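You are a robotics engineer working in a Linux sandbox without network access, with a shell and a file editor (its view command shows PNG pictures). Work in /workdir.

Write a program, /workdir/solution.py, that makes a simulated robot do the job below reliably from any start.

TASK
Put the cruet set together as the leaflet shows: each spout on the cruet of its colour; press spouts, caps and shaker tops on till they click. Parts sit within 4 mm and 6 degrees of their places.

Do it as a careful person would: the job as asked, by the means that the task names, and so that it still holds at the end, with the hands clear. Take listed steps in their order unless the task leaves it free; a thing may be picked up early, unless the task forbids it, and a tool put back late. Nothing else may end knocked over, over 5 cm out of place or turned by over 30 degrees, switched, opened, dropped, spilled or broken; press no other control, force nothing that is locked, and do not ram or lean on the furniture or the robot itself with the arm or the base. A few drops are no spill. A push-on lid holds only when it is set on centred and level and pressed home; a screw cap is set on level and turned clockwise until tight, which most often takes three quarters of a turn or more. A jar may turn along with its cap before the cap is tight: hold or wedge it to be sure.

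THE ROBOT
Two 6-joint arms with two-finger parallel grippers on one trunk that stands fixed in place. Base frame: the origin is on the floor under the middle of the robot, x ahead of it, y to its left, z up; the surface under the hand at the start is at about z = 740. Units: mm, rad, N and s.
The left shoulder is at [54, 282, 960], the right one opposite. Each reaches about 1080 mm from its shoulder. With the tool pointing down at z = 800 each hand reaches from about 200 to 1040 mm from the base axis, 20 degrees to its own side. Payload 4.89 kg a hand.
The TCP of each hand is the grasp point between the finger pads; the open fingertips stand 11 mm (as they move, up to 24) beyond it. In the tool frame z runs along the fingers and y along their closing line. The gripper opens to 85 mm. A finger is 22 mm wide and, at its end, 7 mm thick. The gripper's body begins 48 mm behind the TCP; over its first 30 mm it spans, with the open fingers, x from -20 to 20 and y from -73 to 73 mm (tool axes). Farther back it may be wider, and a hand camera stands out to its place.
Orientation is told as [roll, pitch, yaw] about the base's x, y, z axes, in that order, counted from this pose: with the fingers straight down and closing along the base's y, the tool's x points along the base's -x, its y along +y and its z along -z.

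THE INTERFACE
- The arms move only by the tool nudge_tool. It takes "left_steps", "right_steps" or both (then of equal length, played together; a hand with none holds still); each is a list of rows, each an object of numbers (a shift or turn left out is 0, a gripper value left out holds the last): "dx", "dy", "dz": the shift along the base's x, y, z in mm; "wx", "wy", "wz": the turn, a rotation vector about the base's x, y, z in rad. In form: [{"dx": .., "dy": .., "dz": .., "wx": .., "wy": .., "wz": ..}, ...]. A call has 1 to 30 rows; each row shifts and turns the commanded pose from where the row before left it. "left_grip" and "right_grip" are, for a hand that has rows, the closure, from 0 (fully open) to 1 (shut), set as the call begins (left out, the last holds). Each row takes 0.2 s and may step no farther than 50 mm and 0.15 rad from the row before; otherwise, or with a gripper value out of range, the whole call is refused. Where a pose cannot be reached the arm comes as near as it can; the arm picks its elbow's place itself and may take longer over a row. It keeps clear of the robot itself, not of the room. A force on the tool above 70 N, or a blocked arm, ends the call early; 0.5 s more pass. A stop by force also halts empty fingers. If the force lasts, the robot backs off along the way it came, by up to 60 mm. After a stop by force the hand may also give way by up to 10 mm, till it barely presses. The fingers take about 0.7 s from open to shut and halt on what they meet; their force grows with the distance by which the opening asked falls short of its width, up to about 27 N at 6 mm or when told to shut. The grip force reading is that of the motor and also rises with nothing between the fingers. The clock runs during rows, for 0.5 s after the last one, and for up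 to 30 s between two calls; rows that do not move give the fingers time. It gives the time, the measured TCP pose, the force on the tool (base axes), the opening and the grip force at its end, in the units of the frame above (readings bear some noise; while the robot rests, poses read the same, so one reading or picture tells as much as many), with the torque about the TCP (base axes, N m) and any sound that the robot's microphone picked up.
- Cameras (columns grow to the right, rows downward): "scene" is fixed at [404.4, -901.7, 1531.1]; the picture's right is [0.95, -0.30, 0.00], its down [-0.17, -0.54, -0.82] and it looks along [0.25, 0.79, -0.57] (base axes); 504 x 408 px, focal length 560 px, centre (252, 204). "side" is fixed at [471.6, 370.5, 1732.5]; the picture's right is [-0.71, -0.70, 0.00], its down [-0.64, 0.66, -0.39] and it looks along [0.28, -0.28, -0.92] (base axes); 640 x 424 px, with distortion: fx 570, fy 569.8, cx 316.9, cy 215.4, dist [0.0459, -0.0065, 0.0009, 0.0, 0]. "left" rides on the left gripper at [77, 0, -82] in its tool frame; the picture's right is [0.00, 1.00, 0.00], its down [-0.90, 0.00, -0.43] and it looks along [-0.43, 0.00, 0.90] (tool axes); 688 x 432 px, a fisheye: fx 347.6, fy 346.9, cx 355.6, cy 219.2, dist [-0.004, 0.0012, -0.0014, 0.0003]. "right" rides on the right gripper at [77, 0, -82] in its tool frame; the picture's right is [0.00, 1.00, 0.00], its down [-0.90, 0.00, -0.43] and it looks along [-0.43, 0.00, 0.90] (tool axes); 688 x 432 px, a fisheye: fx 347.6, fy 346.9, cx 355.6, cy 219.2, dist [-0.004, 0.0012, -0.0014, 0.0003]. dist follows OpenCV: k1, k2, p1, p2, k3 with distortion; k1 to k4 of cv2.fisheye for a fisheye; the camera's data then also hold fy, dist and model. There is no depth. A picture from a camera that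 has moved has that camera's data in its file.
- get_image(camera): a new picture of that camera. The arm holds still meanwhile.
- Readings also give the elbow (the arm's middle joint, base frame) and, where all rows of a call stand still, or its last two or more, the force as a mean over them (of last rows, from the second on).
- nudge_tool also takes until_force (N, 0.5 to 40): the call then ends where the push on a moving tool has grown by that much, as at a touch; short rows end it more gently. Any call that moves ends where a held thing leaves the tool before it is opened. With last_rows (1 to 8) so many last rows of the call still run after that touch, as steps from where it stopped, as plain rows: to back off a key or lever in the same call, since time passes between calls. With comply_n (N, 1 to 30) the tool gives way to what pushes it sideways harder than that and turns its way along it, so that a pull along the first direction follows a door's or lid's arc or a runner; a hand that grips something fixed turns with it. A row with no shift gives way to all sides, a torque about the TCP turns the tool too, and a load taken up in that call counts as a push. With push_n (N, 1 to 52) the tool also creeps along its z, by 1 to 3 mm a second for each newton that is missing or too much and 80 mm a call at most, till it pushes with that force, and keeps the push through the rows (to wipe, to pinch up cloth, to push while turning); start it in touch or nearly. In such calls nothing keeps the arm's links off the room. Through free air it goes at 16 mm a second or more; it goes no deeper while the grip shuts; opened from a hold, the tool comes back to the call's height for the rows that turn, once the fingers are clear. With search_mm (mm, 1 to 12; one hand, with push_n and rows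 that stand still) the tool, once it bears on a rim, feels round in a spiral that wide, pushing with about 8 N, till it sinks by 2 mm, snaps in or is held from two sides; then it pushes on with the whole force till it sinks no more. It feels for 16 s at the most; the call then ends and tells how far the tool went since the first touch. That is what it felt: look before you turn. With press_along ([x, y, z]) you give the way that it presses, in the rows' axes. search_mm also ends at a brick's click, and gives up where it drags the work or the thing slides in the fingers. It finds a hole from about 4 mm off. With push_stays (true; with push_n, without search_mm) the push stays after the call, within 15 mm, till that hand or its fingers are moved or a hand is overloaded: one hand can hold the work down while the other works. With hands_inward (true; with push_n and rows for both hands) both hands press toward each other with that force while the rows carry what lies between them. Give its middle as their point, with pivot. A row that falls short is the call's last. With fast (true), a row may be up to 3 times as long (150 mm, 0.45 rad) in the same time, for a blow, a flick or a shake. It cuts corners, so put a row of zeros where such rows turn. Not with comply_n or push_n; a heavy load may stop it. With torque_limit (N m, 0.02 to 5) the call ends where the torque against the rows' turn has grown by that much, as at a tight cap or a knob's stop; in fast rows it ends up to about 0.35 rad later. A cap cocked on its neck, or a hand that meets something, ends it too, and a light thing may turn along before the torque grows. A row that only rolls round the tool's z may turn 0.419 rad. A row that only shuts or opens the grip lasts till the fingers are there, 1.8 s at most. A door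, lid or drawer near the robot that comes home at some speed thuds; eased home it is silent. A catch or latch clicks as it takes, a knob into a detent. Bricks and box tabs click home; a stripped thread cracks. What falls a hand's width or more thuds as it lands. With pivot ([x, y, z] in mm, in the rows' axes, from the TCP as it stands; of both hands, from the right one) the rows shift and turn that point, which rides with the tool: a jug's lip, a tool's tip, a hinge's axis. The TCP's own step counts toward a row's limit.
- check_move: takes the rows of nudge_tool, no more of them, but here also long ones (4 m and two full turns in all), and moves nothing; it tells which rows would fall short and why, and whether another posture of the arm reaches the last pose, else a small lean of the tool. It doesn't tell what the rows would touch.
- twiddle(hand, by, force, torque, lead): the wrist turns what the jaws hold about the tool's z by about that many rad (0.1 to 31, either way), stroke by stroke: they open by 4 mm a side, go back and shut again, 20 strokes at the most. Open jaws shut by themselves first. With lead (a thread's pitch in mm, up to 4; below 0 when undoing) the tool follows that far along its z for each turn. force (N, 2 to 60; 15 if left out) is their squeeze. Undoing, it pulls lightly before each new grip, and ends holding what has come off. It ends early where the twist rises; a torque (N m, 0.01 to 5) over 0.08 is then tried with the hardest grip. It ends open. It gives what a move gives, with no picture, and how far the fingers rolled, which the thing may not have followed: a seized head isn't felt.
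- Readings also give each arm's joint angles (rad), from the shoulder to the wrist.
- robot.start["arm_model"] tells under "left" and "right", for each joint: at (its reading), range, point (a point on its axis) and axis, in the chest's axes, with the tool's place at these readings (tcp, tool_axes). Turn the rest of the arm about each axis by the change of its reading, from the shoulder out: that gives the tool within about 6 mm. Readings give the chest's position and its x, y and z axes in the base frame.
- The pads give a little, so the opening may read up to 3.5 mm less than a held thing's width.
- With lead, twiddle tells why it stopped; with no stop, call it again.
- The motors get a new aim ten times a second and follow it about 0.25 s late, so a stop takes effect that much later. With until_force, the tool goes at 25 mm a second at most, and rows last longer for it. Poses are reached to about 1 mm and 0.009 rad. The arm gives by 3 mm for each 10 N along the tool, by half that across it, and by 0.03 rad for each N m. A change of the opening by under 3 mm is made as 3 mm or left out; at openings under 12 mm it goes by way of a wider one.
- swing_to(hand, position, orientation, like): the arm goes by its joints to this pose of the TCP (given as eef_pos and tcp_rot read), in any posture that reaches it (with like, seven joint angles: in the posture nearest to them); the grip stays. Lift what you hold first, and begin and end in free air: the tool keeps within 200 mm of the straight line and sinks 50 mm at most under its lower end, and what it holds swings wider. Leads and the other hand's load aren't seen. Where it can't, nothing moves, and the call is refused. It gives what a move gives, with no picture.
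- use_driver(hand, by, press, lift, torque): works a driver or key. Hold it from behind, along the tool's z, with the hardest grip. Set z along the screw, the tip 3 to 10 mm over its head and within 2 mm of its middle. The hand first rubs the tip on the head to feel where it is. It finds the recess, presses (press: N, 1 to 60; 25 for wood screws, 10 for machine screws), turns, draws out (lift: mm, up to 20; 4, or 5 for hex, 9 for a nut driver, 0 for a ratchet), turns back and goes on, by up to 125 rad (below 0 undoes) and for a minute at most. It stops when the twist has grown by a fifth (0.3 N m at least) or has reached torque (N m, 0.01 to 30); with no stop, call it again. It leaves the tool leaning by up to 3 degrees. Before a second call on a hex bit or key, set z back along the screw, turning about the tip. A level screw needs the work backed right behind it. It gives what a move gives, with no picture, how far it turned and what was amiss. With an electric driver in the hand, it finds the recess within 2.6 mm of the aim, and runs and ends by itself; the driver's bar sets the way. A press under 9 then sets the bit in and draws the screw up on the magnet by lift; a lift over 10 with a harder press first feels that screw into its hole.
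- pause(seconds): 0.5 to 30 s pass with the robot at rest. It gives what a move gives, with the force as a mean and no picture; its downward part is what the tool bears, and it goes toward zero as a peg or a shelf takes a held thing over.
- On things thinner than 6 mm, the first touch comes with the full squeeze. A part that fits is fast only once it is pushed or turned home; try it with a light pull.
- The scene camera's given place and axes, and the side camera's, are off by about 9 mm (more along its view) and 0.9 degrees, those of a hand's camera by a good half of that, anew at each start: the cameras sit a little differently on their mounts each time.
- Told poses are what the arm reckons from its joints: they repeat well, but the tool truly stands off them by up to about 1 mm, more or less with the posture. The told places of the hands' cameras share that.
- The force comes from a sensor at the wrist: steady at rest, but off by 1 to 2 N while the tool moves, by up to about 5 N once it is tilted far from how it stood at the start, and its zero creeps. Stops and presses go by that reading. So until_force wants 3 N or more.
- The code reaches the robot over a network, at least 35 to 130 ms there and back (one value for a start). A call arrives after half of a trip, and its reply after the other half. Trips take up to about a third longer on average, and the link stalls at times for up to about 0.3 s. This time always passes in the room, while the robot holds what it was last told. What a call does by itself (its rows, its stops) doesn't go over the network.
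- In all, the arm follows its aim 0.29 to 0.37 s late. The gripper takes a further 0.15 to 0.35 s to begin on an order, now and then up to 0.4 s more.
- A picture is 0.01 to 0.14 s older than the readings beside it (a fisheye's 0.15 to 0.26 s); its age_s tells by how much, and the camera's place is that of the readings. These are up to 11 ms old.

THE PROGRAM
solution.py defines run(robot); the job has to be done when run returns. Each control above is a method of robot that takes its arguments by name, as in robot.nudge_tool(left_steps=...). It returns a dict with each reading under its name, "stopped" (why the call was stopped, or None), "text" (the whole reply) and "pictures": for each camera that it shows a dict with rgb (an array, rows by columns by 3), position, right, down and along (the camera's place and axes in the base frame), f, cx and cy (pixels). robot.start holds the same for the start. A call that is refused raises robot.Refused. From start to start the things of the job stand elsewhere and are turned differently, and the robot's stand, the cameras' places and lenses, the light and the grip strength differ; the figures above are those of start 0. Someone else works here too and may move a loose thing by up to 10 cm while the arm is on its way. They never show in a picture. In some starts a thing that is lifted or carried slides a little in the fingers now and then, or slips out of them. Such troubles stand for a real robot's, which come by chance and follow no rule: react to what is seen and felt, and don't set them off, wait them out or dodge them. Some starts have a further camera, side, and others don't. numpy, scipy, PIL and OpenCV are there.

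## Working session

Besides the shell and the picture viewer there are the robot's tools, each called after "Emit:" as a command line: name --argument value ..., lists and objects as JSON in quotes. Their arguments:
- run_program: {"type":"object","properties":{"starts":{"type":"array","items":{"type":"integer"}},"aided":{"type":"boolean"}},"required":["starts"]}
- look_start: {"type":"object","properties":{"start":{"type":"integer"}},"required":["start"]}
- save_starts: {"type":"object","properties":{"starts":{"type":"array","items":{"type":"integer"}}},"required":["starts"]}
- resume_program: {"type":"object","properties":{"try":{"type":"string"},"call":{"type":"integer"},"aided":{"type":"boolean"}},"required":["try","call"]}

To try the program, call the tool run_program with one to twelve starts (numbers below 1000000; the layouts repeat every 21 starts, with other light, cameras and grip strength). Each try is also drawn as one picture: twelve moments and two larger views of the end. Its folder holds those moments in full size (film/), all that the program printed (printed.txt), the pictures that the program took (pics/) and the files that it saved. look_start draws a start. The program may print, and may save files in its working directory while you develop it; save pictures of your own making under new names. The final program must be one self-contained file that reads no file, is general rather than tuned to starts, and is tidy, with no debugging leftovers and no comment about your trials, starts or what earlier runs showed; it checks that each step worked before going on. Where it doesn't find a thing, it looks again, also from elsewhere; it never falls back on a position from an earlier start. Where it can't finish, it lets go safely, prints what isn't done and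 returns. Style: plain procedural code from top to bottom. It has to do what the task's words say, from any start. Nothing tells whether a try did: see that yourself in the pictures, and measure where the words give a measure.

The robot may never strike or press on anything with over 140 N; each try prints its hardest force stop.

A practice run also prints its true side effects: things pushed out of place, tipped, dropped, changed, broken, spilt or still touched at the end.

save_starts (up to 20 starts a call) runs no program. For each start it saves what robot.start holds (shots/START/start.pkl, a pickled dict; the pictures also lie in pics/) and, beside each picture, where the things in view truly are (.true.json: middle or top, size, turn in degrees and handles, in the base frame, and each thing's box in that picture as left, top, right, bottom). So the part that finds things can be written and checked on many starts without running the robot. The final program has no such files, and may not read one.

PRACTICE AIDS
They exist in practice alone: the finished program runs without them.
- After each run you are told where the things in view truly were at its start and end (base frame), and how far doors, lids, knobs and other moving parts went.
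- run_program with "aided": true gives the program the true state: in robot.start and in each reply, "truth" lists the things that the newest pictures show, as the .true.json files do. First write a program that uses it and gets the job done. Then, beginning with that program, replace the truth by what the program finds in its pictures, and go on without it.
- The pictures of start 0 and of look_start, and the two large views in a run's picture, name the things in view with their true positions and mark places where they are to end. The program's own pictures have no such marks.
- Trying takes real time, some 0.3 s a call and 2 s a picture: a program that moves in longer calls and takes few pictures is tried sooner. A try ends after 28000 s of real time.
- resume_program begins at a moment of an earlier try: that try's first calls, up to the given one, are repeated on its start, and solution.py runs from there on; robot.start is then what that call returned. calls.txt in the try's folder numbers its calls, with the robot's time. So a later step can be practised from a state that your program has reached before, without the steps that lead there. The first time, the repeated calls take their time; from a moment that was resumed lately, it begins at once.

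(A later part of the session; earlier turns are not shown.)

```bash
cd /workdir && cat src/a_head.py src/b_vision.py
```

```text
"""Puts the cruet set together in the order of its leaflet, with one arm and that arm's hand camera."""
import cv2
import numpy as np
from scipy.optimize import least_squares, linear_sum_assignment
from scipy.spatial.transform import Rotation

# Heights in the base frame (mm).
TABLE = 740.0
TRAY_FLOOR = TABLE + 4
STAND_FLOOR = TABLE + 12

# The leaflet: the cell of each bottle in the stand, and for each step the part, what carries it and its foot there.
CELLS = {'brown': (-56, 28), 'black': (0, 28), 'blue': (56, 28),
         'yellow': (-56, -28), 'white': (0, -28), 'red': (56, -28)}
SHAKERS, CRUETS = ('black', 'white'), ('brown', 'blue', 'yellow', 'red')
STEPS = ([dict(name=f'short divider {k + 1}', shape='short', on='stand', foot=(x, 0, 12), yaw=np.pi / 2)
          for k, x in enumerate((-28, 28))]
         + [dict(name='long divider', shape='long', on='stand', foot=(0, 0, 12))]
         + [dict(name=f'{c} bottle', shape='bottle', colour=c, on='stand', foot=(*CELLS[c], 12)) for c in SHAKERS]
         + [dict(name=f'{c} shaker top', shape='top', on=f'{c} bottle', foot=(0, 0, 76)) for c in SHAKERS]
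         + [dict(name=f'{c} bottle', shape='bottle', colour=c, on='stand', foot=(*CELLS[c], 12)) for c in CRUETS]
         + [dict(name=f'{c} spout', shape='spout', colour=c, on=f'{c} bottle', foot=(0, 0, 76)) for c in CRUETS]
         + [dict(name=f'{c} spout cap', shape='cap', on=f'{c} spout', foot=(0, 0, 22)) for c in CRUETS])
# Colours as the logarithms of red to green, of blue to green and of brightness to that of the whole picture.
COLOURS = {'black': (0, 0, -0.6), 'white': (0, 0, 0.65), 'brown': (0.33, -0.18, -0.45), 'red': (0.95, -0.06, -0.1),
           'yellow': (0.15, -0.9, 0.35), 'blue': (-0.4, 0.42, 0.1)}
HUES = {'short': (0.35, -0.27), 'long': (0.35, -0.27), 'top': (0, 0), 'cap': (0, 0)}
# For each part: the fingertips' height over its foot, its width there, the opening to come with, how deep it goes in.
GRIPS = {'short': (21, 6, 22, 34), 'long': (21, 6, 22, 34), 'bottle': (67, 33.6, 47, 34),
         'top': (1.5, 35.7, 46, 12), 'spout': (1.5, 35.7, 46, 12), 'cap': (1.5, 16, 27, 10)}
DIVIDERS, LIDS = ('short', 'long'), ('top', 'spout', 'cap')
TRAYS = {'teal': ('bottle', 'spout'), 'grey': ('long', 'short', 'top', 'cap')}

# A shape is a stack of solids (foot, top, half length, half width, corner radius) over the middle of its foot.
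SOLIDS = {
    'stand': [(0, 46, 93, 65, 0)],
    'tray': [(0, 12, 130, 150, 18)],
    'easel': [(0, 100, 260, 130, 0), (100, 200, 260, 90, 0), (200, 330, 260, 50, 0)],
    'short': [(0, 34, 56, 3, 0)],
    'long': [(0, 34, 84, 3, 0)],
    'bottle': [(1.3, 59, 23, 23, 2.5), (59, 76.2, 16.6, 16.6, 16.6), (76.2, 88, 12.8, 12.8, 12.8)],
    'spout': [(0, 14.5, 18, 18, 18), (14.5, 22, 8, 8, 8), (22, 31, 4, 4, 4)],
    'top': [(0, 14.5, 18, 18, 18)],
    'cap': [(0, 14.6, 8.1, 8.1, 8.1)],
}
HOLLOWS = {'stand': (12, 60, 81, 53, 0), 'tray': (4, 30, 126, 146, 14)}
# Further level lines (height, half length, half width, corner radius) that show on a shape.
LINES = {'stand': [(46, 81, 53, 0)], 'bottle': [(88, 10.4, 10.4, 10.4)],
         'spout': [(32, 1.3, 1.3, 1.3), (0, 14.3, 14.3, 14.3)], 'top': [(16, 16.6, 16.6, 16.6), (0, 14.3, 14.3, 14.3)],
         'cap': [(16, 6.8, 6.8, 6.8), (0, 4.2, 4.2, 4.2)]}
# The sides of the dividers' notches (place along the divider, foot, top).
NOTCHES = {'short': [(x, 17, 34) for x in (-3.5, 3.5)], 'long': [(x, 0, 17) for x in (-31.5, -24.5, 24.5, 31.5)]}
# The angles by which a fallen part may be tipped over, and turned about its own axis or, a divider, sloped.
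TIPS = {**{divider: [(0, 0), (1.57, 0), (0, 0.33), (1.57, 0.33)] for divider in DIVIDERS},
        'bottle': [(0, 0), (0.4, 0), (1.1, 0), (1.1, 0.78), (1.57, 0), (1.57, 0.78), (1.9, 0)],
        **{lid: [(angle, 0) for angle in (0, 0.7, 1.57, 2.31, np.pi)] for lid in LIDS}}
# The lines by which a shape is first spotted, and the turn after which it looks the same (0 if it is round).
MARKS = {'stand': [(46, 93, 65, 0), (46, 81, 53, 0)], 'tray': [(12, 130, 150, 18)], 'short': [(34, 56, 3, 0)],
         'long': [(34, 84, 3, 0)], 'bottle': [(88, 13.3, 13.3, 13.3), (88, 10.3, 10.3, 10.3)],
         'spout': [(15, 17.8, 17.8, 17.8)], 'top': [(15, 17.5, 17.5, 17.5)], 'cap': [(15, 7.7, 7.7, 7.7)]}
FLAT_MARKS = {'short': [(6, 56, 17, 0)], 'long': [(6, 84, 17, 0)]}
FACES = {'bottle': [(65, 20, 20, 4), (65, 18.5, 18.5, 8), (76.5, 15.3, 15.3, 15.3), (71, 17, 17, 17), (82, 14, 14, 14)],
         'spout': [(16, r, r, r) for r in (11, 13, 15)], 'top': [(16, r, r, r) for r in (5, 11, 14)],
         'cap': [(16, r, r, r) for r in (2, 5)], 'short': [(34, 50, 1, 0)], 'long': [(34, 78, 1, 0)]}
PERIOD = {'stand': np.pi, 'tray': np.pi, 'short': np.pi, 'long': np.pi, 'bottle': np.pi / 2,
          'spout': 0, 'top': 0, 'cap': 0}

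UP = np.array([0.0, 0.0, 1.0])
POINTING_DOWN = np.diag([-1.0, 1.0, -1.0])
PARKING = np.array([330.0, -420.0, 1150.0])
HANDOVER = np.array([450.0, 0.0, 1120.0])
CAMERA_PLACE = np.array([77.0, 0.0, -82.0])
CAMERA_AXES = Rotation.from_euler('xz', [-25.47, 90], degrees=True).as_matrix()

state = {}


def turn(vector):
    return Rotation.from_rotvec(vector).as_matrix()


def spin(yaw):
    return turn([0, 0, yaw])


def heading(yaw):
    return np.array([np.cos(yaw), np.sin(yaw), 0.0])


def yaw_of(axes):
    return np.arctan2(axes[1, 0], axes[0, 0])


def tool_axes(yaw, pitch=0.0, roll=0.0):
    return Rotation.from_euler('xyz', [roll, pitch, yaw]).as_matrix() @ POINTING_DOWN


def at_height(point, z):
    return np.array([point[0], point[1], z], float)


def apart(a, b):
    return np.hypot(a[0] - b[0], a[1] - b[1])


def fingertip(width):
    """How far the fingertips stand beyond the TCP at this opening."""
    return np.interp(width, [0, 9, 17, 34, 43, 51, 69, 85], [24, 24.6, 24.4, 23.3, 22.4, 20.8, 17, 11])


def hand_boxes(width):
    """The fingers and their links as boxes in the tool frame: (x from, x to, y from, y to, z from, z to)."""
    gap, tip = width / 2, fingertip(width)
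    boxes = [(-11.5, 11.5, gap - 0.3, gap + 8, tip - 39, tip + 0.3), (-14, 14, gap + 6, gap + 16, tip - 48, tip - 12),
             (-20, 20, min(gap + 2, 22), gap + 40, -62, tip - 46)]
    return boxes + [(a, b, -d, -c, e, f) for a, b, c, d, e, f in boxes]


def thing(shape, place, axes, **more):
    return dict(shape=shape, place=np.array(place, float), axes=axes, **more)


def upright(item):
    return item['axes'][2, 2] > 0.9


def height_of(shape):
    return SOLIDS[shape][-1][1]


def middle_of(item):
    return item['place'] + item['axes'][:, 2] * height_of(item['shape']) / 2


def radius_of(shape):
    """The radius of a ball round the shape's middle that holds all of it."""
    _, _, a, b, corner = SOLIDS[shape][0]
    return np.hypot(np.hypot(a - corner, b - corner) + corner, height_of(shape) / 2)


def tipped(shape, middle, angle, twist=0.0):
    """A part that is tipped over by this angle: a divider onto its face, the others about the base's y axis."""
    axes = turn([0, twist, 0]) @ turn([angle, 0, 0]) if shape in DIVIDERS else turn([0, angle, 0]) @ spin(twist)
    return thing(shape, middle - axes[:, 2] * height_of(shape) / 2, axes)


def solid_distance(solid, points):
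    foot, top, a, b, radius = solid
    dx, dy, z = np.abs(points[..., 0]) - a + radius, np.abs(points[..., 1]) - b + radius, points[..., 2]
    across = np.hypot(np.maximum(dx, 0), np.maximum(dy, 0)) + np.minimum(np.maximum(dx, dy), 0) - radius
    return np.maximum(across, np.maximum(foot - z, z - top))


def distance_to(item, points):
    """How far points lie outside a thing."""
    points = (points - item['place']) @ item['axes']
    distance = np.min([solid_distance(solid, points) for solid in SOLIDS[item['shape']]], axis=0)
    if item['shape'] in HOLLOWS:
        distance = np.maximum(distance, -solid_distance(HOLLOWS[item['shape']], points))
    return distance


def beside(item, points):
    """How far points lie outside an upright thing, seen from above."""
    return solid_distance((-np.inf, np.inf, *SOLIDS[item['shape']][0][2:]), (points - item['place']) @ item['axes'])


# ---------------------------------------------------------------- pictures

def with_strong_hues(rgb):
    """A smoothed picture in which a change of hue counts for more than a shadow."""
    grey = rgb.mean(2, keepdims=True, dtype=np.float32)
    return cv2.GaussianBlur(grey, (0, 0), 0.7)[..., None] + 2.5 * cv2.GaussianBlur(rgb - grey, (0, 0), 1.0)


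def make_view(picture, tcp, width):
    """A hand camera's picture together with the pose of the tool that it was taken from."""
    told = np.array([picture['right'], picture['down'], picture['along']]).T
    view = dict(picture, tcp=np.array(tcp, float), tool=Rotation.from_matrix(told).as_matrix() @ CAMERA_AXES.T)
    view.update(image=with_strong_hues(picture['rgb']), opening=width)
    return mounted(view, state['mount'])


def mounted(view, mount):
    """The view with the camera's shift and turn on its mount taken into account."""
    return dict(view, eye=view['tcp'] + view['tool'] @ (CAMERA_PLACE + CAMERA_AXES @ mount[:3]),
                axes=view['tool'] @ CAMERA_AXES @ turn(mount[3:]))


def project(view, points):
    seen = (points - view['eye']) @ view['axes']
    radius = np.hypot(seen[..., 0], seen[..., 1]) + 1e-9
    angle = np.arctan2(radius, seen[..., 2])
    scale = angle * np.polyval([*view['dist'][3::-1], 1], angle ** 2) / radius
    return seen[..., :2] * scale[..., None] * [view['f'], view['fy']] + [view['cx'], view['cy']]


def on_sight(view, point, z):
    """The point at this height that shows at the same pixel as the given one."""
    return view['eye'] + (point - view['eye']) * (z - view['eye'][2]) / (point[2] - view['eye'][2])


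def sample(image, pixels):
    flat = pixels.reshape(-1, 2).astype(np.float32)
    grid = np.resize(flat, (len(flat) // 1000 + 1, 1000, 2))
    values = cv2.remap(image, grid, None, cv2.INTER_LINEAR)
    return values.reshape(-1, *image.shape[2:])[:len(flat)].reshape(*pixels.shape[:-1], *image.shape[2:])


def clear_mask(view):
    """1 where the picture shows the room, 0 on its border, outside the lens and on the robot's own fingers."""
    if 'clear' not in view:
        rows, columns = view['rgb'].shape[:2]
        mask = np.zeros((rows, columns), np.uint8)
        cv2.circle(mask, (int(view['cx']), int(view['cy'])), int(view['f'] * 1.02), 1, -1)
        mask[:4] = mask[-4:] = 0
        mask[:, :4] = mask[:, -4:] = 0
        for box in hand_boxes(view['opening']):
            corners = np.array([[x, y, z] for x in box[:2] for y in box[2:4] for z in box[4:]])
            pixels = project(view, view['tcp'] + corners @ view['tool'].T)
            cv2.fillConvexPoly(mask, cv2.convexHull(np.round(pixels).astype(np.int32)), 0)
        view['clear'] = mask.astype(np.float32)
    return view['clear']


# ---------------------------------------------------------------- fitting shapes to edges

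def ring(z, a, b, radius, step):
    """Points round a level rectangle with rounded corners, and the direction of the line at each."""
    pieces = []
    for k, (x, y) in enumerate(((a, b), (b, a), (a, b), (b, a))):
        quarter = spin(k * np.pi / 2).T
        if y > radius:
            points, ways = segment(np.array([x, radius - y, z]), np.array([x, y - radius, z]), step)
            pieces.append((points @ quarter, ways @ quarter))
        if radius > 0:
            count = max(4 if x == radius else 1, int(radius * np.pi / 2 / step))
            angles = (np.arange(count) + 0.5) * np.pi / 2 / count
            c, s = np.cos(angles), np.sin(angles)
            points = np.c_[x - radius + radius * c, y - radius + radius * s, 0 * c + z]
            pieces.append((points @ quarter, np.c_[-s, c, 0 * c] @ quarter))
    return joined(pieces)


def segment(p, q, step):
    length = np.linalg.norm(q - p)
    along = np.linspace(min(2.5, length / 4), length - min(2.5, length / 4), max(4, int(length / step)))
    way = (q - p) / length
    return p + along[:, None] * way, np.tile(way, (len(along), 1))


def joined(pieces):
    return np.vstack([p for p, _ in pieces]), np.vstack([t for _, t in pieces])


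def rims_of(item):
    """Points on the upper and lower rims of a thing's solids."""
    points = joined([ring(z, *solid[2:], 4) for solid in SOLIDS[item['shape']] for z in solid[:2]])[0]
    return item['place'] + points @ item['axes'].T


def in_sight(view, item, points, others):
    """Which of these points on a thing are hidden neither by itself, nor by other things, nor by the fingers."""
    rays = (view['eye'] - points) / np.linalg.norm(view['eye'] - points, axis=1)[:, None]
    way = (points[:, None] + rays[:, None] * np.r_[1:12:1.5, 12:150:3.5][:, None]).astype(np.float32)
    keep = (sample(clear_mask(view), project(view, points)) > 0.99) & (distance_to(item, way).min(1) > -0.15)
    sight = (view['eye'] - middle_of(item)) / np.linalg.norm(view['eye'] - middle_of(item))
    for other in others:
        aside = np.linalg.norm(np.cross(middle_of(other) - middle_of(item), sight))
        if keep.any() and aside < radius_of(item['shape']) + radius_of(other['shape']):
            keep[keep] = distance_to(other, way[keep][:, 1:]).min(1) > 0.7
    return keep


def outline(view, item, others=(), step=2.0):
    """The edges of a thing that the view can show: points and directions in the thing's own frame."""
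    eye = (view['eye'] - item['place']) @ item['axes']
    pieces = [ring(*line, step) for line in LINES.get(item['shape'], [])]
    slant = np.hypot(*eye[:2]) / np.linalg.norm(eye)
    angles = np.linspace(0, 2 * np.pi, 180, endpoint=False) + 0.01
    normals = np.c_[np.cos(angles), np.sin(angles)]
    foot, _, *size = SOLIDS[item['shape']][0]
    pieces.append(ring(foot, *size, step))
    for foot, top, a, b, radius in SOLIDS[item['shape']]:
        pieces.append(ring(top, a, b, radius, step))
        wall = np.sign(normals) * [a - radius, b - radius] + radius * normals
        facing = ((eye[:2] - wall) * normals).sum(1) > 0
        if slant > 0.2:
            pieces += [segment(np.r_[xy, foot], np.r_[xy, top], step / slant)
                       for xy in wall[facing != np.roll(facing, 1)]]
    if not upright(item):
        pieces += [segment(np.array([x, y, foot]), np.array([x, y, top]), step / 2)
                   for x, foot, top in NOTCHES.get(item['shape'], []) for y in (-3, 3)]
    points, ways = joined(pieces)
    keep = in_sight(view, item, item['place'] + points @ item['axes'].T, others)
    return points[keep], ways[keep]


def pixels_and_normals(view, points, ways):
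    pixels = project(view, points)
    along = project(view, points + 0.3 * ways) - pixels
    along /= np.linalg.norm(along, axis=-1, keepdims=True) + 1e-9
    return pixels, along[..., ::-1] * [1, -1]


def edge_strength(before, after):
    """From 0 to 1: how clear a step between two colours is."""
    step = np.linalg.norm(after - before, axis=-1) / (8 + 0.04 * np.linalg.norm(after + before, axis=-1))
    return step / (1 + step)


def nearest_edges(view, points, ways, reach):
    """For each point of an outline the best edge within reach (pixels): its pixel, normal and strength."""
    pixels, normals = pixels_and_normals(view, points, ways)
    offsets = np.arange(-reach - 1, reach + 1.01, 0.5)
    line = pixels[:, None] + offsets[:, None] * normals[:, None]
    along = (normals[:, ::-1] * [1, -1])[:, None]
    profile = sum(sample(view['image'], line + k * along) for k in (-1.2, 0, 1.2)) / 3
    slope = np.linalg.norm(profile[:, 2:] - profile[:, :-2], axis=2)
    peaks = (slope[:, 1:-1] >= slope[:, :-2]) & (slope[:, 1:-1] >= slope[:, 2:])
    strength = edge_strength(profile[:, :-4], profile[:, 4:]) * peaks
    best = np.argmax(strength * np.exp(-(offsets[2:-2] / reach) ** 2), axis=1)
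    each = np.arange(len(points))
    a, b, c = (slope[each, best + k] for k in range(3))
    offset = offsets[best + 2] + 0.5 * np.clip((a - c) / (2 * (a - 2 * b + c) - 1e-6), -0.5, 0.5)
    return pixels + offset[:, None] * normals, normals, strength[each, best]


def edge_score(view, item, points, ways, shifts=np.zeros(3), gap=1.0):
    """How well a thing's outline, or each shifted copy of it, lies on edges: on the whole and on its weakest side."""
    pixels, normals = pixels_and_normals(view, item['place'] + shifts[..., None, :] + points @ item['axes'].T,
                                         ways @ item['axes'].T)
    along = normals[..., ::-1] * [1, -1]
    image = view['image']
    across = edge_strength(sample(image, pixels - gap * normals), sample(image, pixels + gap * normals))
    grain = edge_strength(sample(image, pixels - gap * along), sample(image, pixels + gap * along))
    scores = (across - grain) * sample(clear_mask(view), pixels)
    half = np.r_[SOLIDS[item['shape']][0][2:4], height_of(item['shape']) / 2]
    x, y = np.delete(points / half - UP, np.abs(item['axes'][2]).argmax(), axis=1).T
    sides = np.argmax([x, -x, 0.99 * y, -0.99 * y], axis=0)
    means = [scores[..., sides == k].mean(-1) for k in range(4) if (sides == k).sum() >= 4]
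    return 0.6 * scores.mean(-1) + 0.4 * np.min(means + [scores.mean(-1)], axis=0)


def fit(views, item, spread, others=(), frame=np.eye(3), reaches=(4, 2.5, 1.5)):
    """Lays a thing onto the edges in the views. spread: how far it may shift along and turn about the frame's axes."""
    spread = np.array(spread, float)
    free = spread > 0
    pivot = item.get('pivot', middle_of(item))

    def posed(x):
        change = np.zeros(6)
        change[free] = x * spread[free]
        rotation = turn(frame @ change[3:])
        return pivot + frame @ change[:3] + rotation @ (item['place'] - pivot), rotation @ item['axes']

    outlines = [(view, *outline(view, item, others)) for view in views]
    outlines = [(view, points, ways) for view, points, ways in outlines if len(points) >= 12]
    if not outlines:
        return dict(item, score=0.0, count=0)
    x = np.zeros(free.sum())
    for reach in reaches:
        p, r = posed(x)
        edges, normals, strength = map(np.concatenate, zip(*[nearest_edges(view, p + points @ r.T, ways @ r.T, reach)
                                                             for view, points, ways in outlines]))

        def misses(y):
            q, s = posed(y)
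            pixels = np.vstack([project(view, q + points @ s.T) for view, points, _ in outlines])
            return ((pixels - edges) * normals).sum(1)
        now = misses(x)
        slopes = np.array([misses(x + 1e-3 * e) - now for e in np.eye(len(x))]).T / 1e-3
        for _ in range(4):
            weights = strength ** 2 / (1 + (now / (0.3 * reach)) ** 2)
            change = -np.linalg.solve(slopes.T * weights @ slopes + np.eye(len(x)), slopes.T * weights @ now + x)
            x, now = x + change, now + slopes @ change
    found = dict(item, place=posed(x)[0], axes=posed(x)[1], count=len(edges))
    scores = [edge_score(view, found, points, ways) for view, points, ways in outlines]
    return dict(found, score=float(min(scores) - 0.12 * (len(views) - len(outlines))))


def best_of(items):
    return max(items, key=lambda item: item['score'])


def ranked(items):
    return sorted(items, key=lambda item: -item['score'])


def search(view, item, radius, step, yaws=(0.0,), others=(), stretch=1):
    """The pose near this one, shifted and turned on the level, whose outline lies best on the edges."""
    grid = np.arange(-int(stretch * radius / step), int(stretch * radius / step) + 1) * step
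    shifts = np.array([[x, y, 0] for x in grid for y in grid if np.hypot(x / stretch, y) <= radius + 1e-6])
    shifts = shifts @ spin(yaw_of(item['axes'])).T
    gap = max(1.0, 0.7 * step * view['f'] / np.linalg.norm(view['eye'] - item['place']))
    best = dict(item, score=-1.0)
    for yaw in yaws:
        turned = dict(item, place=middle_of(item) + spin(yaw) @ (item['place'] - middle_of(item)),
                      axes=spin(yaw) @ item['axes'])
        points, ways = outline(view, turned, others, step=5.0 if item['shape'] in HOLLOWS else 2.5)
        if len(points) >= 10:
            scores = edge_score(view, turned, points, ways, shifts, gap)
            if scores.max() > best['score']:
                best = dict(turned, place=turned['place'] + shifts[scores.argmax()], score=scores.max())
    return best


def measure(view, item, radius=2, others=(), yaws=(0.0,)):
    """Finds a thing again within the radius of where it was, at the same height."""
    found = search(view, item, radius, 1.0 if radius < 8 else 2.0, yaws, others)
    return fit([view], found, [2, 2, 0, 0, 0, 0.05 if PERIOD[item['shape']] else 0], others)


def fit_mount(views, stand):
    """The camera's shift and turn on its mount, from views of the stand. Also gives the median miss in pixels."""
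    x = np.r_[state['mount'], np.zeros(4)]
    spread = np.r_[4, 4, 8, 0.01, 0.01, 0.01, 30, 30, 0.5, 0.3]

    def posed(y, lift=0):
        return dict(stand, place=stand['place'] + y[6:9] + lift * UP, axes=spin(y[9]) @ stand['axes'])

    def misses(y):
        p, r = posed(y)['place'], posed(y)['axes']
        return np.concatenate([((project(mounted(view, y[:6]), p + points @ r.T) - edges) * normals).sum(1) * strength
                               for view, (points, edges, normals, strength) in zip(views, outlines)] + [y / spread])

    for lifts, radius, yaws in ((np.arange(-16, 17, 4), 16, (-0.03, 0, 0.03)), ([0], 4, [0])):
        outlines = []
        for view in views:
            view = mounted(view, x[:6])
            own = best_of(search(view, posed(x, lift), radius, 2, yaws) for lift in lifts)
            own = fit([view], own, [5, 5, 5, 0.01, 0.01, 0.05])
            points, ways = outline(view, own)
            edges = nearest_edges(view, own['place'] + points @ own['axes'].T, ways @ own['axes'].T, 1.5)
            outlines.append((points, *edges))
        for scale in (5, 0.5):
            x = least_squares(misses, x, x_scale=spread, loss='soft_l1', f_scale=scale).x
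    return x[:6], posed(x), np.median(np.abs(misses(x)))


# ---------------------------------------------------------------- spotting things

def spot(view, shape, centre, half, count, within=None, marks=MARKS):
    """The likeliest poses of a shape on the level of the centre and up to half (mm) to its sides."""
    step = 2.5 if shape in HOLLOWS else 1.5
    size = cv2.getOptimalDFTSize(int(2 * (half + radius_of(shape)) / step))
    grid = (np.arange(size) - size // 2) * step
    level = centre + np.dstack([*np.meshgrid(grid, grid), np.zeros((size, size))])
    pixels = project(view, level + marks[shape][0][0] * UP)
    image = sample(view['image'], pixels)
    slopes = [cv2.Sobel(image, cv2.CV_32F, *order, scale=0.25) for order in ((1, 0), (0, 1))]
    doubled = ((slopes[0] + 1j * slopes[1]) ** 2).sum(2)
    contrast = np.sqrt(np.abs(doubled)) + 1e-3
    strength = contrast / (contrast + 8 + 0.08 * np.linalg.norm(image, axis=2))
    clear = cv2.erode(sample(clear_mask(view), pixels), np.ones((3, 3), np.uint8))
    spectrum = np.fft.fft2(doubled / contrast ** 2 * strength * clear)
    points, ways = joined([ring(*line, step / 2) for line in marks[shape]])
    _, a, b, corner = marks[shape][0]
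    yaws = [0.0] if a == corner else np.arange(0, np.pi, 1.6 * step / max(a, b))
    best, turns = np.full((size, size), -1.0), np.zeros((size, size))
    for yaw in yaws:
        cells = np.round(points @ spin(yaw).T / step).astype(int) % size
        pattern = np.zeros((size, size), np.complex64)
        np.add.at(pattern, (cells[:, 1], cells[:, 0]), -((ways[:, 0] + 1j * ways[:, 1]) * np.exp(1j * yaw)) ** 2)
        scores = np.fft.ifft2(spectrum * np.conj(np.fft.fft2(pattern))).real / len(points)
        turns[scores > best] = yaw
        best = np.maximum(best, scores)
    best[np.abs(level - centre).max(2) > half] = -1
    if within:
        best[beside(within, level) > -9] = -1
    if shape in HUES:
        hues = shades_in(view, cv2.blur(sample(view['rgb'], pixels), (3, 3)))[..., :2]
        best[np.linalg.norm(hues - HUES[shape], axis=-1) > 0.3] = -1
    found = []
    for _ in range(count):
        cell = np.unravel_index(best.argmax(), best.shape)
        found.append(thing(shape, level[cell], spin(turns[cell]), score=best[cell]))
        best[(np.abs((level - level[cell]) @ found[-1]['axes']) < [max(14, 0.8 * a), max(8, 0.8 * b), 1]).all(2)] = -1
    return found


def shades_in(view, rgb):
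    red, green, blue = np.moveaxis(rgb + 1.0, -1, 0)
    brightness = (red + green + blue) / 3 / (np.median(view['rgb'].mean(2)) + 1)
    return np.log(np.stack([red / green, blue / green, brightness], axis=-1))


def shade_gap(shade, other):
    return np.linalg.norm((shade - other) * [1, 1, 0.4], axis=-1)


def shade_of(views, item, others=()):
    """The colour of a thing's upper faces, which mirror the room least, or None if too little of them shows."""
    _, top, *size = SOLIDS[item['shape']][0]
    lines = FACES[item['shape']] if upright(item) else [(share * top, *size) for share in (0.2, 0.4, 0.6)]
    points = item['place'] + joined([ring(*line, 3) for line in lines])[0] @ item['axes'].T
    seen = [(view, points[in_sight(view, item, points, others)]) for view in views]
    shades = [shades_in(view, np.median(sample(view['rgb'], project(view, points)), axis=0))
              for view, points in seen if len(points) >= 8]
    return np.mean(shades, axis=0) if shades else None


def patch_scores(views, points, shade, size):
    """For points on level square grids: how clearly all views show a patch of this shade there. size is in cells."""
    scores = np.full(points.shape[:3], np.inf)
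    for view in views:
        gaps = shade_gap(shades_in(view, cv2.GaussianBlur(view['rgb'], (0, 0), 1.0)), shade)
        likeness = np.float32(clear_mask(view) / (1 + (gaps / (0.12 + 0.25 * np.hypot(*shade[:2]))) ** 2))
        scores = np.minimum(scores, [cv2.GaussianBlur(flat, (0, 0), size) - cv2.GaussianBlur(flat, (0, 0), 2.5 * size)
                                     for flat in sample(likeness, project(view, points))])
    return scores
```

```bash
cd /workdir && cat src/c_motion.py src/d_world.py
```

```text
# ---------------------------------------------------------------- moving

def reading(name):
    return np.array(state['reply'][f"{state['hand']}_{name}"], float)


def opening():
    return float(reading('gripper_width'))


def measured_pose():
    return reading('eef_pos'), Rotation.from_euler('xyz', reading('tcp_rot')).as_matrix() @ POINTING_DOWN


def posture(place, axes):
    """For a tool pose: the wrist's distance from the shoulder, the last joint's angle, the heading, the wrist's z."""
    side = 1 if state['hand'] == 'left' else -1
    wrist = place - 242 * axes[:, 2] - state['shoulder']
    bearing = np.arctan2(wrist[1], wrist[0]) + side * np.arcsin(min(1.0, 134 / np.hypot(*wrist[:2])))
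    link = np.cross(axes[:, 2], heading(bearing + np.pi / 2))
    link /= np.linalg.norm(link)
    wrist = wrist - 100 * link
    roll = np.arctan2(np.cross(link, axes[:, 0]) @ axes[:, 2], -link @ axes[:, 0])
    return np.hypot(wrist @ heading(bearing), wrist[2]), roll, bearing, wrist[2] + state['shoulder'][2]


def reachable(place, axes, farthest=802):
    distance, roll, _, height = posture(place, axes)
    return 150 < distance < farthest and abs(roll) < 2.9 and height > TABLE + 145


def bearing_at(place):
    """The tool's yaw at which, pointing down at this place, the last joint is in the middle of its range."""
    return posture(at_height(place, 900), POINTING_DOWN)[2]


def send(rows, **options):
    """Plays rows of (shift, turn), keeping track of the pose, of clicks and of the held part. Tells whether all ran."""
    hand = state['hand']
    for first in range(0, len(rows), 30):
        part = rows[first:first + 30]
        steps = [dict(zip(('dx', 'dy', 'dz', 'wx', 'wy', 'wz'), map(float, row))) for row in part]
        state['reply'] = state['robot'].nudge_tool(**{f'{hand}_steps': steps}, **options)
        sounds = ' '.join(line for line in state['reply']['text'].split('\n') if line.startswith('heard'))
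        state['clicked'] |= 'snap' in sounds or 'click' in sounds
        if state['held'] and opening() < 3:
            #log 'LOST', state['held']['shape'], reading('eef_pos')
            state['held'], state['last seen'] = None, at_height(reading('eef_pos'), TABLE)
        if state['reply']['stopped'] or 'out of reach' in state['reply']['text']:
            state['place'], state['axes'] = measured_pose()
            return False
        for row in part:
            state['place'], state['axes'] = state['place'] + row[:3], turn(row[3:]) @ state['axes']
    return True


def angles_of(place, axes):
    """The tool's roll, pitch and yaw, with the yaw counted so that the last joint stays within its range."""
    roll, pitch, yaw = Rotation.from_matrix(axes @ POINTING_DOWN).as_euler('xyz')
    middle = sum(posture(place, axes)[1:3])
    return np.array([roll, pitch, middle + (yaw - middle + np.pi) % (2 * np.pi) - np.pi])


def drawn_in(place, axes):
    """The place itself, or the nearest one toward the shoulder that the arm reaches with these axes."""
    inward = at_height(state['shoulder'] - place, 0) / apart(state['shoulder'], place)
    while posture(place, axes)[0] > 810 and apart(state['shoulder'], place) > 400:
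        place = place + 3 * inward
    return place


def rows_through(poses, step=45.0):
    """Rows that take the tool from its commanded pose through these poses in straight lines."""
    rows = []
    place, axes = state['place'], state['axes']
    for goal, goal_axes in poses:
        start, first, last = place, angles_of(place, axes), angles_of(goal, goal_axes)
        count = int(max(np.linalg.norm(goal - start) / step, np.linalg.norm(last - first) / 0.125)) + 1
        for s in np.arange(1, count + 1) / count:
            r = tool_axes(*(first + s * (last - first))[::-1])
            p = goal if s == 1 else drawn_in(start + s * (goal - start), r)
            row = np.r_[p - place, Rotation.from_matrix(r @ axes.T).as_rotvec()]
            pieces = int(max(np.linalg.norm(row[:3]) / 49, np.linalg.norm(row[3:]) / 0.148)) + 1
            rows += [row / pieces] * pieces
            place, axes = p, r
    return rows


def move(*poses, step=45.0, still=0, **options):
    """Moves through the poses and rests there for some rows. Tells whether it arrived."""
    arrived = send(rows_through(poses, step) + [np.zeros(6)] * still, **options)
    if arrived and still >= 2:
        place, axes = measured_pose()
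        state['place'] = state['place'] + 0.6 * (place - state['place'])
        state['axes'] = turn(0.5 * Rotation.from_matrix(axes @ state['axes'].T).as_rotvec()) @ state['axes']
    return arrived


def shift(by, **options):
    return move((state['place'] + by, state['axes']), **options)


def grip(width):
    """The option that sets the fingers to this opening as a move begins."""
    return {f"{state['hand']}_grip": float(np.clip(1 - width / 85.2, 0, 1))}


def set_opening(width):
    send([np.zeros(6)], **grip(width))


def look():
    """A picture from the hand camera. The arm has to be at rest."""
    picture = state['robot'].get_image(camera=state['hand'])['pictures'][state['hand']]
    return make_view(picture, reading('eef_pos'), opening())


def take_hand(hand):
    state['hand'] = hand
    model = state['robot'].start['arm_model'][hand]
    state['shoulder'] = np.array(state['robot'].start['chest position']) + model['point'][0]
    state['place'], state['axes'] = measured_pose()


def play_of(part):
    """The room to leave under a carried part, which may slide down between the pads."""
    return 24 if part['shape'] == 'bottle' else 14


def clear_height():
    """The TCP's height at which the fingers and what they hold pass over everything."""
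    top = max([TRAY_FLOOR + height_of('bottle')] + [part['place'][2] + height_of(part['shape']) for part in seated()])
    held = state['held']
    return top + (max(42, play_of(held) - (state['axes'] @ held['place'])[2]) if held else 44)


def travel(place, axes, height, **options):
    """Goes up to this height, over to the place and down to it."""
    start, start_axes = state['place'], state['axes']
    over = drawn_in(at_height(place, max(height, place[2])), axes)
    poses = [(over, axes)] + [(place, axes)] * bool(np.linalg.norm(over - place) > 1)
    if start[2] < height - 1:
        poses.insert(0, (drawn_in(at_height(start, height), start_axes), start_axes))
    return move(*poses, **options)


def look_at(target, distance, yaw=0.0, pitch=0.15):
    """A picture of the target from this far off, or from as near as the arm gets. yaw is counted from the arm's."""
    axes = tool_axes(bearing_at(target) + yaw, pitch)
    place = target - axes @ (CAMERA_PLACE + distance * np.array([-0.31, 0, 0.95]))
    height = clear_height()
    travel(drawn_in(at_height(place, max(place[2], height)), axes), axes, height, still=3,
           **({} if state['held'] else grip(85.2)))
    return look()


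# ---------------------------------------------------------------- what is where

def seated(stand=None):
    """The parts that are in the stand, in the base frame."""
    stand = stand or state['stand']
    return [dict(part, place=stand['place'] + stand['axes'] @ part['place'], axes=stand['axes'] @ part['axes'])
            for part in state['seated']]


def known(but=None):
    """All known things but this one."""
    items = [state['stand'], *state['trays'].values(), *seated(), *state['loose']]
    return [item for item in items
            if not but or item['shape'] != but['shape'] or apart(item['place'], but['place']) > 12]


def tray_under(place):
    return next((tray for tray in state['trays'].values() if beside(tray, place) < 0), None)


def on_floor(place):
    """The point under this place on the floor of the stand or of a tray, or on the table."""
    floor = STAND_FLOOR if beside(state['stand'], place) < 0 else TRAY_FLOOR if tray_under(place) else TABLE
    return at_height(place, state['stand']['place'][2] + floor - TABLE)


def rested(item):
    """The thing raised or lowered so that it rests on the floor under its middle."""
    return dict(item, place=item['place'] + (on_floor(middle_of(item))[2] - rims_of(item)[:, 2].min()) * UP)


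def find_stand(robot):
    """Finds the stand, beginning where the scene camera is aimed, and measures the hand camera's mount on it."""
    scene = robot.start['pictures']['scene']
    eye, along = np.array(scene['position'], float), np.array(scene['along'], float)
    aim = eye + along * (TABLE - eye[2]) / along[2]
    for aside, yaw in ((0, 0), (0, 1.2), (250, 0), (-250, 0), (500, 0), (-500, 0)):
        centre = aim + aside * heading(bearing_at(aim) + np.pi / 2)
        view = look_at(centre, 450, yaw)
        guesses = [search(view, dict(guess, place=guess['place'] + lift * UP), 10, 2, (-0.03, 0, 0.03))
                   for guess in spot(view, 'stand', centre, 330, 4) for lift in (-12, 0, 12)]
        stand = best_of(fit([view], guess, [5, 5, 5, 0, 0, 0.05]) for guess in guesses)
        #log 'guess', show(stand)
        if stand['score'] < 0.25:
            continue
        stand['place'] = at_height(stand['place'], TABLE)
        views = [look_at(stand['place'] + 40 * UP, 205, yaw, pitch)
                 for yaw, pitch in ((-1.8, 0), (-0.6, -0.35), (0, 0.1), (0.6, 0.35), (1.8, 0))]
        mount, stand, miss = fit_mount(views, stand)
        worst = min(measure(mounted(view, mount), stand)['score'] for view in views)
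        #log 'mount', mount[:3], np.degrees(mount[3:]), show(stand), miss, worst
        if miss < 0.3 and worst > 0.3:
            state['mount'], state['stand'] = mount, stand
            return True
    return False


def stand_from_afar(yaw):
    """The likeliest pose of the stand in a new view from farther off, the same way round as before."""
    old = state['stand']
    view = look_at(old['place'], 330, yaw)
    guesses = [dict(guess, axes=guess['axes'] @ spin(np.pi * (guess['axes'][:, 0] @ old['axes'][:, 0] < 0)))
               for guess in spot(view, 'stand', old['place'], 150, 5)]
    return best_of(measure(view, guess, 5, seated(guess) + in_hand(view), (-0.02, 0, 0.02))
                   for guess in guesses + [old])


def follow_stand(view):
    """Measures the stand in this view or, if it is not where it was, from farther off. Tells whether it was seen."""
    others = seated() + state['loose'] + in_hand(view)
    near = fit([view], state['stand'], [1, 1, 0, 0, 0, 0.01], others)
    moved = measure(view, state['stand'], 6, others, (-0.02, 0, 0.02))
    stand, needed = (near, 0.24) if near['score'] > 0.8 * moved['score'] else (moved, 0.28)
    #log 'stand', show(stand), stand['place'] - state['stand']['place']
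    for yaw in (0, 1.0, -1.0):
        if stand['score'] < needed:
            stand, needed = stand_from_afar(yaw), 0.25
            #log 'stand again', show(stand), stand['place'] - state['stand']['place']
    if stand['score'] >= needed:
        state['stand'] = stand
    return stand['score'] >= needed


def redness(view, tray):
    """The logarithm of red to green on the greenest quarter of a tray's floor."""
    grid = np.linspace(-1, 1, 21)
    floor = np.array([[120 * x, 140 * y, 4] for x in grid for y in grid])
    pixels = project(view, tray['place'] + floor @ tray['axes'].T)
    red, green, _ = sample(view['rgb'], pixels[sample(clear_mask(view), pixels) > 0.99]).T + 1.0
    return np.percentile(np.log(red / green), 25)


def find_trays():
    """Finds the teal and the grey tray, which lie on opposite sides of the stand."""
    centre = state['stand']['place']
    trays = []
    for yaw, pitch in ((0, 0.15), (0.6, 0), (-0.6, 0), (1.5, 0.2)):
        view = look_at(centre, 480, yaw, pitch)
        guesses = [measure(view, guess, 8, yaws=(-0.02, 0, 0.02)) for guess in spot(view, 'tray', centre, 450, 8)]
        trays += [dict(tray, redness=redness(view, tray)) for tray in guesses
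                  if tray['score'] > 0.22 and tray['count'] > 400 and 190 < apart(tray['place'], centre) < 430]
        #log 'trays?', [(show(tray), tray['redness']) for tray in trays]
        pairs = [(teal, grey) for teal in trays for grey in trays if teal['redness'] < grey['redness'] - 0.15
                 and apart(teal['place'], grey['place']) > 0.88 * sum(apart(t['place'], centre) for t in (teal, grey))]
        if pairs:
            teal, grey = max(pairs, key=lambda pair: sum(tray['score'] * tray['count'] for tray in pair))
            state['trays'].update(teal=teal, grey=grey)
            return


def lay_out_table():
    """Notes the middle of the work, with x pointing away from the robot, and the room of the leaflet behind it."""
    middle, yaw = state['stand']['place'], bearing_at(state['stand']['place'])
    if state['trays']:
        teal, grey = state['trays']['teal']['place'], state['trays']['grey']['place']
        back = np.cross(teal - grey, UP)
        back *= np.sign(back @ heading(yaw))
        middle, yaw = (teal + grey) / 2, np.arctan2(back[1], back[0])
    state['table'] = dict(place=middle, axes=spin(yaw))
    state['easel'] = thing('easel', middle + 315 * heading(yaw), spin(yaw + np.pi / 2))


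def on_table(back, left):
    return state['table']['place'] + state['table']['axes'] @ [back, left, 0]


def follow_tray(name, views):
    """Measures a tray anew, near where it was or else anywhere in the first of these views."""
    old = state['trays'][name]
    for guesses in ([old], spot(views[0], 'tray', old['place'], 130, 3)):
        tray = best_of(measure(view, guess, 8, state['loose'], (-0.03, 0, 0.03)) for view in views for guess in guesses)
        #log 'TRAY', name, show(tray), tray['place'] - old['place']
        if tray['score'] > 0.25:
            state['trays'][name] = tray
            return


def still_wanted(shape):
    done = [part['name'] for part in state['seated']]
    return [step for step in STEPS if step['shape'] == shape and step['name'] not in done]


def crowded(part, others):
    """Whether another thing takes up the room of this one."""
    room = SOLIDS[part['shape']][0][3] - 2
    return any(distance_to(other, middle_of(part)) < room for other in others if other['shape'] != 'tray')


def upright_guesses(view, shape, centre):
    """Things of this shape that seem to stand near the centre, on a floor or on the stand's rim."""
    tray = tray_under(centre) if shape in DIVIDERS else None
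    mark, stand, guesses = MARKS[shape][0][0], state['stand'], []
    for guess in spot(view, shape, on_floor(centre), 200, len(still_wanted(shape)) + 5, tray):
        place = on_sight(view, guess['place'] + mark * UP, on_floor(guess['place'])[2] + mark)
        guesses.append(dict(guess, place=on_floor(place)))
    if apart(stand['place'], centre) < 150:
        guesses += spot(view, shape, stand['place'] + height_of('stand') * UP, 100, 3)
    return guesses


def standing(views, shape, centre):
    """Things of this shape that stand near the centre, lids perhaps upside down, and show alike in both views."""
    others, found = known(), []
    yaws = np.arange(0, np.pi / 2, 0.13) if shape == 'bottle' else [0.0]
    for view in views:
        for guess in upright_guesses(view, shape, centre):
            guess = measure(view, guess, 3, others, yaws)
            if shape in DIVIDERS:
                guess = measure(view, search(view, guess, 1, 1, others=others, stretch=45), 1, others)
            shade = shade_of(views, guess, others)
            if shade is None or crowded(guess, others) or np.hypot(*(shade[:2] - HUES.get(shape, shade[:2]))) > 0.3:
                continue
            for pose in [guess] + [tipped(shape, middle_of(guess), np.pi)] * (shape in ('top', 'cap')):
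                fits = [fit([each], pose, [0.7, 0.7, 0, 0, 0, 0.01 * bool(PERIOD[shape])], others) for each in views]
                scores = [each['score'] for each in fits if each['count']] or [0]
                found.append(dict(pose, score=min(scores) - 0.12 * (len(scores) < 2), shade=shade))
    return [part for part in found if part['score'] > (0.17 if tray_under(part['place']) else 0.22)]


def survey(centre, shapes, yaw=0.0):
    """Looks at a place from two sides and notes the parts of these shapes that stand there. Gives the views."""
    views = [look_at(centre, 310, yaw, 0.05), look_at(centre, 310, yaw + 0.9, 0.3)]
    for name, tray in state['trays'].items():
        if apart(tray['place'], centre) < 150:
            follow_tray(name, views)
    for shape in [shape for shape in shapes if still_wanted(shape)]:
        old, parts = [part for part in state['loose'] if part['shape'] == shape], []
        state['loose'] = [part for part in state['loose'] if part['shape'] != shape]
        for part in ranked(standing(views, shape, centre)):
            if not crowded(part, parts):
                parts.append(part)
        parts += [part for part in old if apart(part['place'], centre) > 170
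                  and all(apart(part['place'], other['place']) > 15 for other in parts)]
        colours = [step.get('colour') for step in still_wanted(shape)]
        costs = np.array([[(shade_gap(part['shade'], COLOURS[colour]) ** 2 if colour else 0) - 0.3 * part['score']
                           for colour in colours] for part in parts]).reshape(-1, len(colours))
        for k, c in zip(*linear_sum_assignment(np.minimum(costs, 0.4))):
            if costs[k, c] < 0.4:
                state['loose'].append(dict(parts[k], colour=colours[c]))
                state['shades'].setdefault((shape, colours[c]), parts[k]['shade'])
                #log 'LOOSE', colours[c], show(parts[k]), 'tilt %.0f' % np.degrees(np.arccos(np.clip(parts[k]['axes'][2, 2], -1, 1))), parts[k]['shade']
    return views


def patches(views, shape, shade, centre):
    """Places near the centre, low down or on the stand, that show a patch of this shade and hold no known thing."""
    size = {'cap': 6, 'top': 9, 'spout': 9, 'bottle': 17}.get(shape, 13)
    grid = np.arange(-200, 201, 2.5)
    ys, zs, xs = np.meshgrid(grid, np.arange(size, 125, 10), grid)
    points = at_height(centre, TABLE) + np.stack([xs, ys, zs], axis=-1)
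    scores = patch_scores(views, points, shade, size / 2.5)
    scores[(zs > size + 25) & (beside(state['stand'], points) > 10)] = -1
    for other in known():
        near = np.linalg.norm(points - middle_of(other), axis=-1) < radius_of(other['shape'])
        scores[near] -= distance_to(other, points[near]) < 0
    places = []
    for _ in range(4 if shape == 'bottle' else 12):
        places.append(points[np.unravel_index(scores.argmax(), scores.shape)])
        scores[np.linalg.norm((points - places[-1]) * [1, 1, 0.5], axis=-1) < 2.5 * size] = -1
    return places


def lying_at(views, shape, shade, place):
    """The likeliest pose, of any kind, of a thing of this shape and shade near this place. Score 0 if there is none."""
    others, guesses, best = known(), [], dict(score=0.0)
    size, by_stand = radius_of(shape), beside(state['stand'], place) < 30
    step = np.clip(size / 9, 1.5, 4)
    for tip in TIPS[shape]:
        leaning = tip[1] if shape in DIVIDERS else np.sin(tip[0]) > 0.1
        span = 2 * np.pi if leaning else PERIOD[shape]
        low = middle_of(rested(tipped(shape, place, *tip)))[2]
        for z in [low] + [place[2]] * bool(by_stand and place[2] > low + 15):
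            level = shape != 'bottle' and z == low and not tip[1]
            for view in views[:1 if shape in DIVIDERS else 2]:
                guess = dict(tipped(shape, on_sight(view, place, z), *tip), level=level)
                guesses.append(search(view, guess, 0.4 * size + 5, step, np.arange(0, span + 0.01, 1.6 * step / size),
                                      others))
    guesses = ranked(guesses)[:5]
    for guess in guesses + [dict(guess, level=False) for guess in guesses if guess['level'] and shape in DIVIDERS]:
        spread = [5, 5, 1, 0.02, 0.02, 0.15] if guess['level'] else [5, 5, 5, 0.15, 0.15, 0.15]
        for reaches in ((9, 6), (6, 4), (4, 2.5, 1.5)):
            if shape in DIVIDERS:
                guess = search(views[0], guess, 1, 1, (0, np.pi), others, stretch=40)
            guess = fit(views, guess, spread, others, reaches=reaches)
        seen, rims = shade_of(views, guess, others), rims_of(guess)
        alike = seen is not None and shade_gap(seen, shade) < 0.25 + 0.25 * np.hypot(*shade[:2])
        free = (all(distance_to(other, rims).min() > -4 for other in others) and rims[:, 2].min() > TABLE - 4
                and beside(state['easel'], rims).min() > -60
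                and not crowded(guess, [other for other in others if other['shape'] == shape or shape in DIVIDERS]))
        #log '  fallen?', show(guess), 'tilt %.0f' % np.degrees(np.arccos(np.clip(guess['axes'][2, 2], -1, 1))), seen, free
        if alike and free and guess['score'] > best['score']:
            best = dict(guess, shade=shade)
    return best


def find_fallen(views, kind, centre):
    """Looks for a part of this kind that lies near the centre, and notes it if a nearer look bears it out."""
    shape, shade, guesses = kind[0], state['shades'][kind], []
    places = patches(views, shape, shade, centre)
    if shape in DIVIDERS:
        flat = [guess for view in views for guess in spot(view, shape, on_floor(centre), 200, 2, marks=FLAT_MARKS)]
        high = [guess for view in views for guess in upright_guesses(view, shape, centre)
                if guess['place'][2] > STAND_FLOOR + 10]
        places = [guess['place'] + 3 * UP for guess in flat + high] + places[:4]
    for place in places:
        guesses.append(lying_at(views, shape, shade, place))
        if guesses[-1]['score'] > 0.32:
            break
    for guess in ranked(guess for guess in guesses if guess['score'] > 0.17)[:2]:
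        near = [look_at(middle_of(guess), 200, yaw, pitch) for yaw, pitch in ((0, 0.25), (-0.8, -0.25), (0.8, -0.25))]
        part = lying_at(near, shape, shade, middle_of(guess))
        #log 'FALLEN', show(guess), '->', part['score'] and (show(part), 'middle', middle_of(part), 'tilt %.0f' % np.degrees(np.arccos(np.clip(part['axes'][2, 2], -1, 1))))
        if part['score'] > 0.21:
            axes = spin(yaw_of(part['axes'])) if part['axes'][2, 2] > 0.995 else part['axes']
            state['loose'].append(dict(part, axes=axes, colour=kind[1]))
            return


def kind_of(part):
    return part['shape'], part.get('colour')


def missing(kind):
    """Whether fewer loose parts of this kind are known than are still wanted."""
    wanted = sum(kind_of(step) == kind for step in still_wanted(kind[0]))
    return sum(kind_of(part) == kind for part in state['loose']) < wanted


def loose_part(step):
    """A loose part for this step, a stray one first. If one of its kind is missing, looks round for that."""
    kind, home = kind_of(step), 'teal' if step['shape'] in TRAYS['teal'] else 'grey'
    places = [state.pop('last seen')] * 2 if 'last seen' in state else []
    places += [state['trays'][home]['place']] if state['trays'] else []
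    places += [on_table(-40, left) for left in (0, 200, -200, 400, -400)]
    for place in places:
        if missing(kind):
            views = survey(place, TRAYS[home], -0.5 * (state['searches'] % 4))
            state['searches'] += 1
            if missing(kind) and kind in state['shades']:
                find_fallen(views, kind, place)
            #log-search kind, place
    return min((part for part in state['loose'] if kind_of(part) == kind), default=None, key=lambda part: (
        upright(part), bool(tray_under(part['place'])), apart(part['place'], state['shoulder'])))
```

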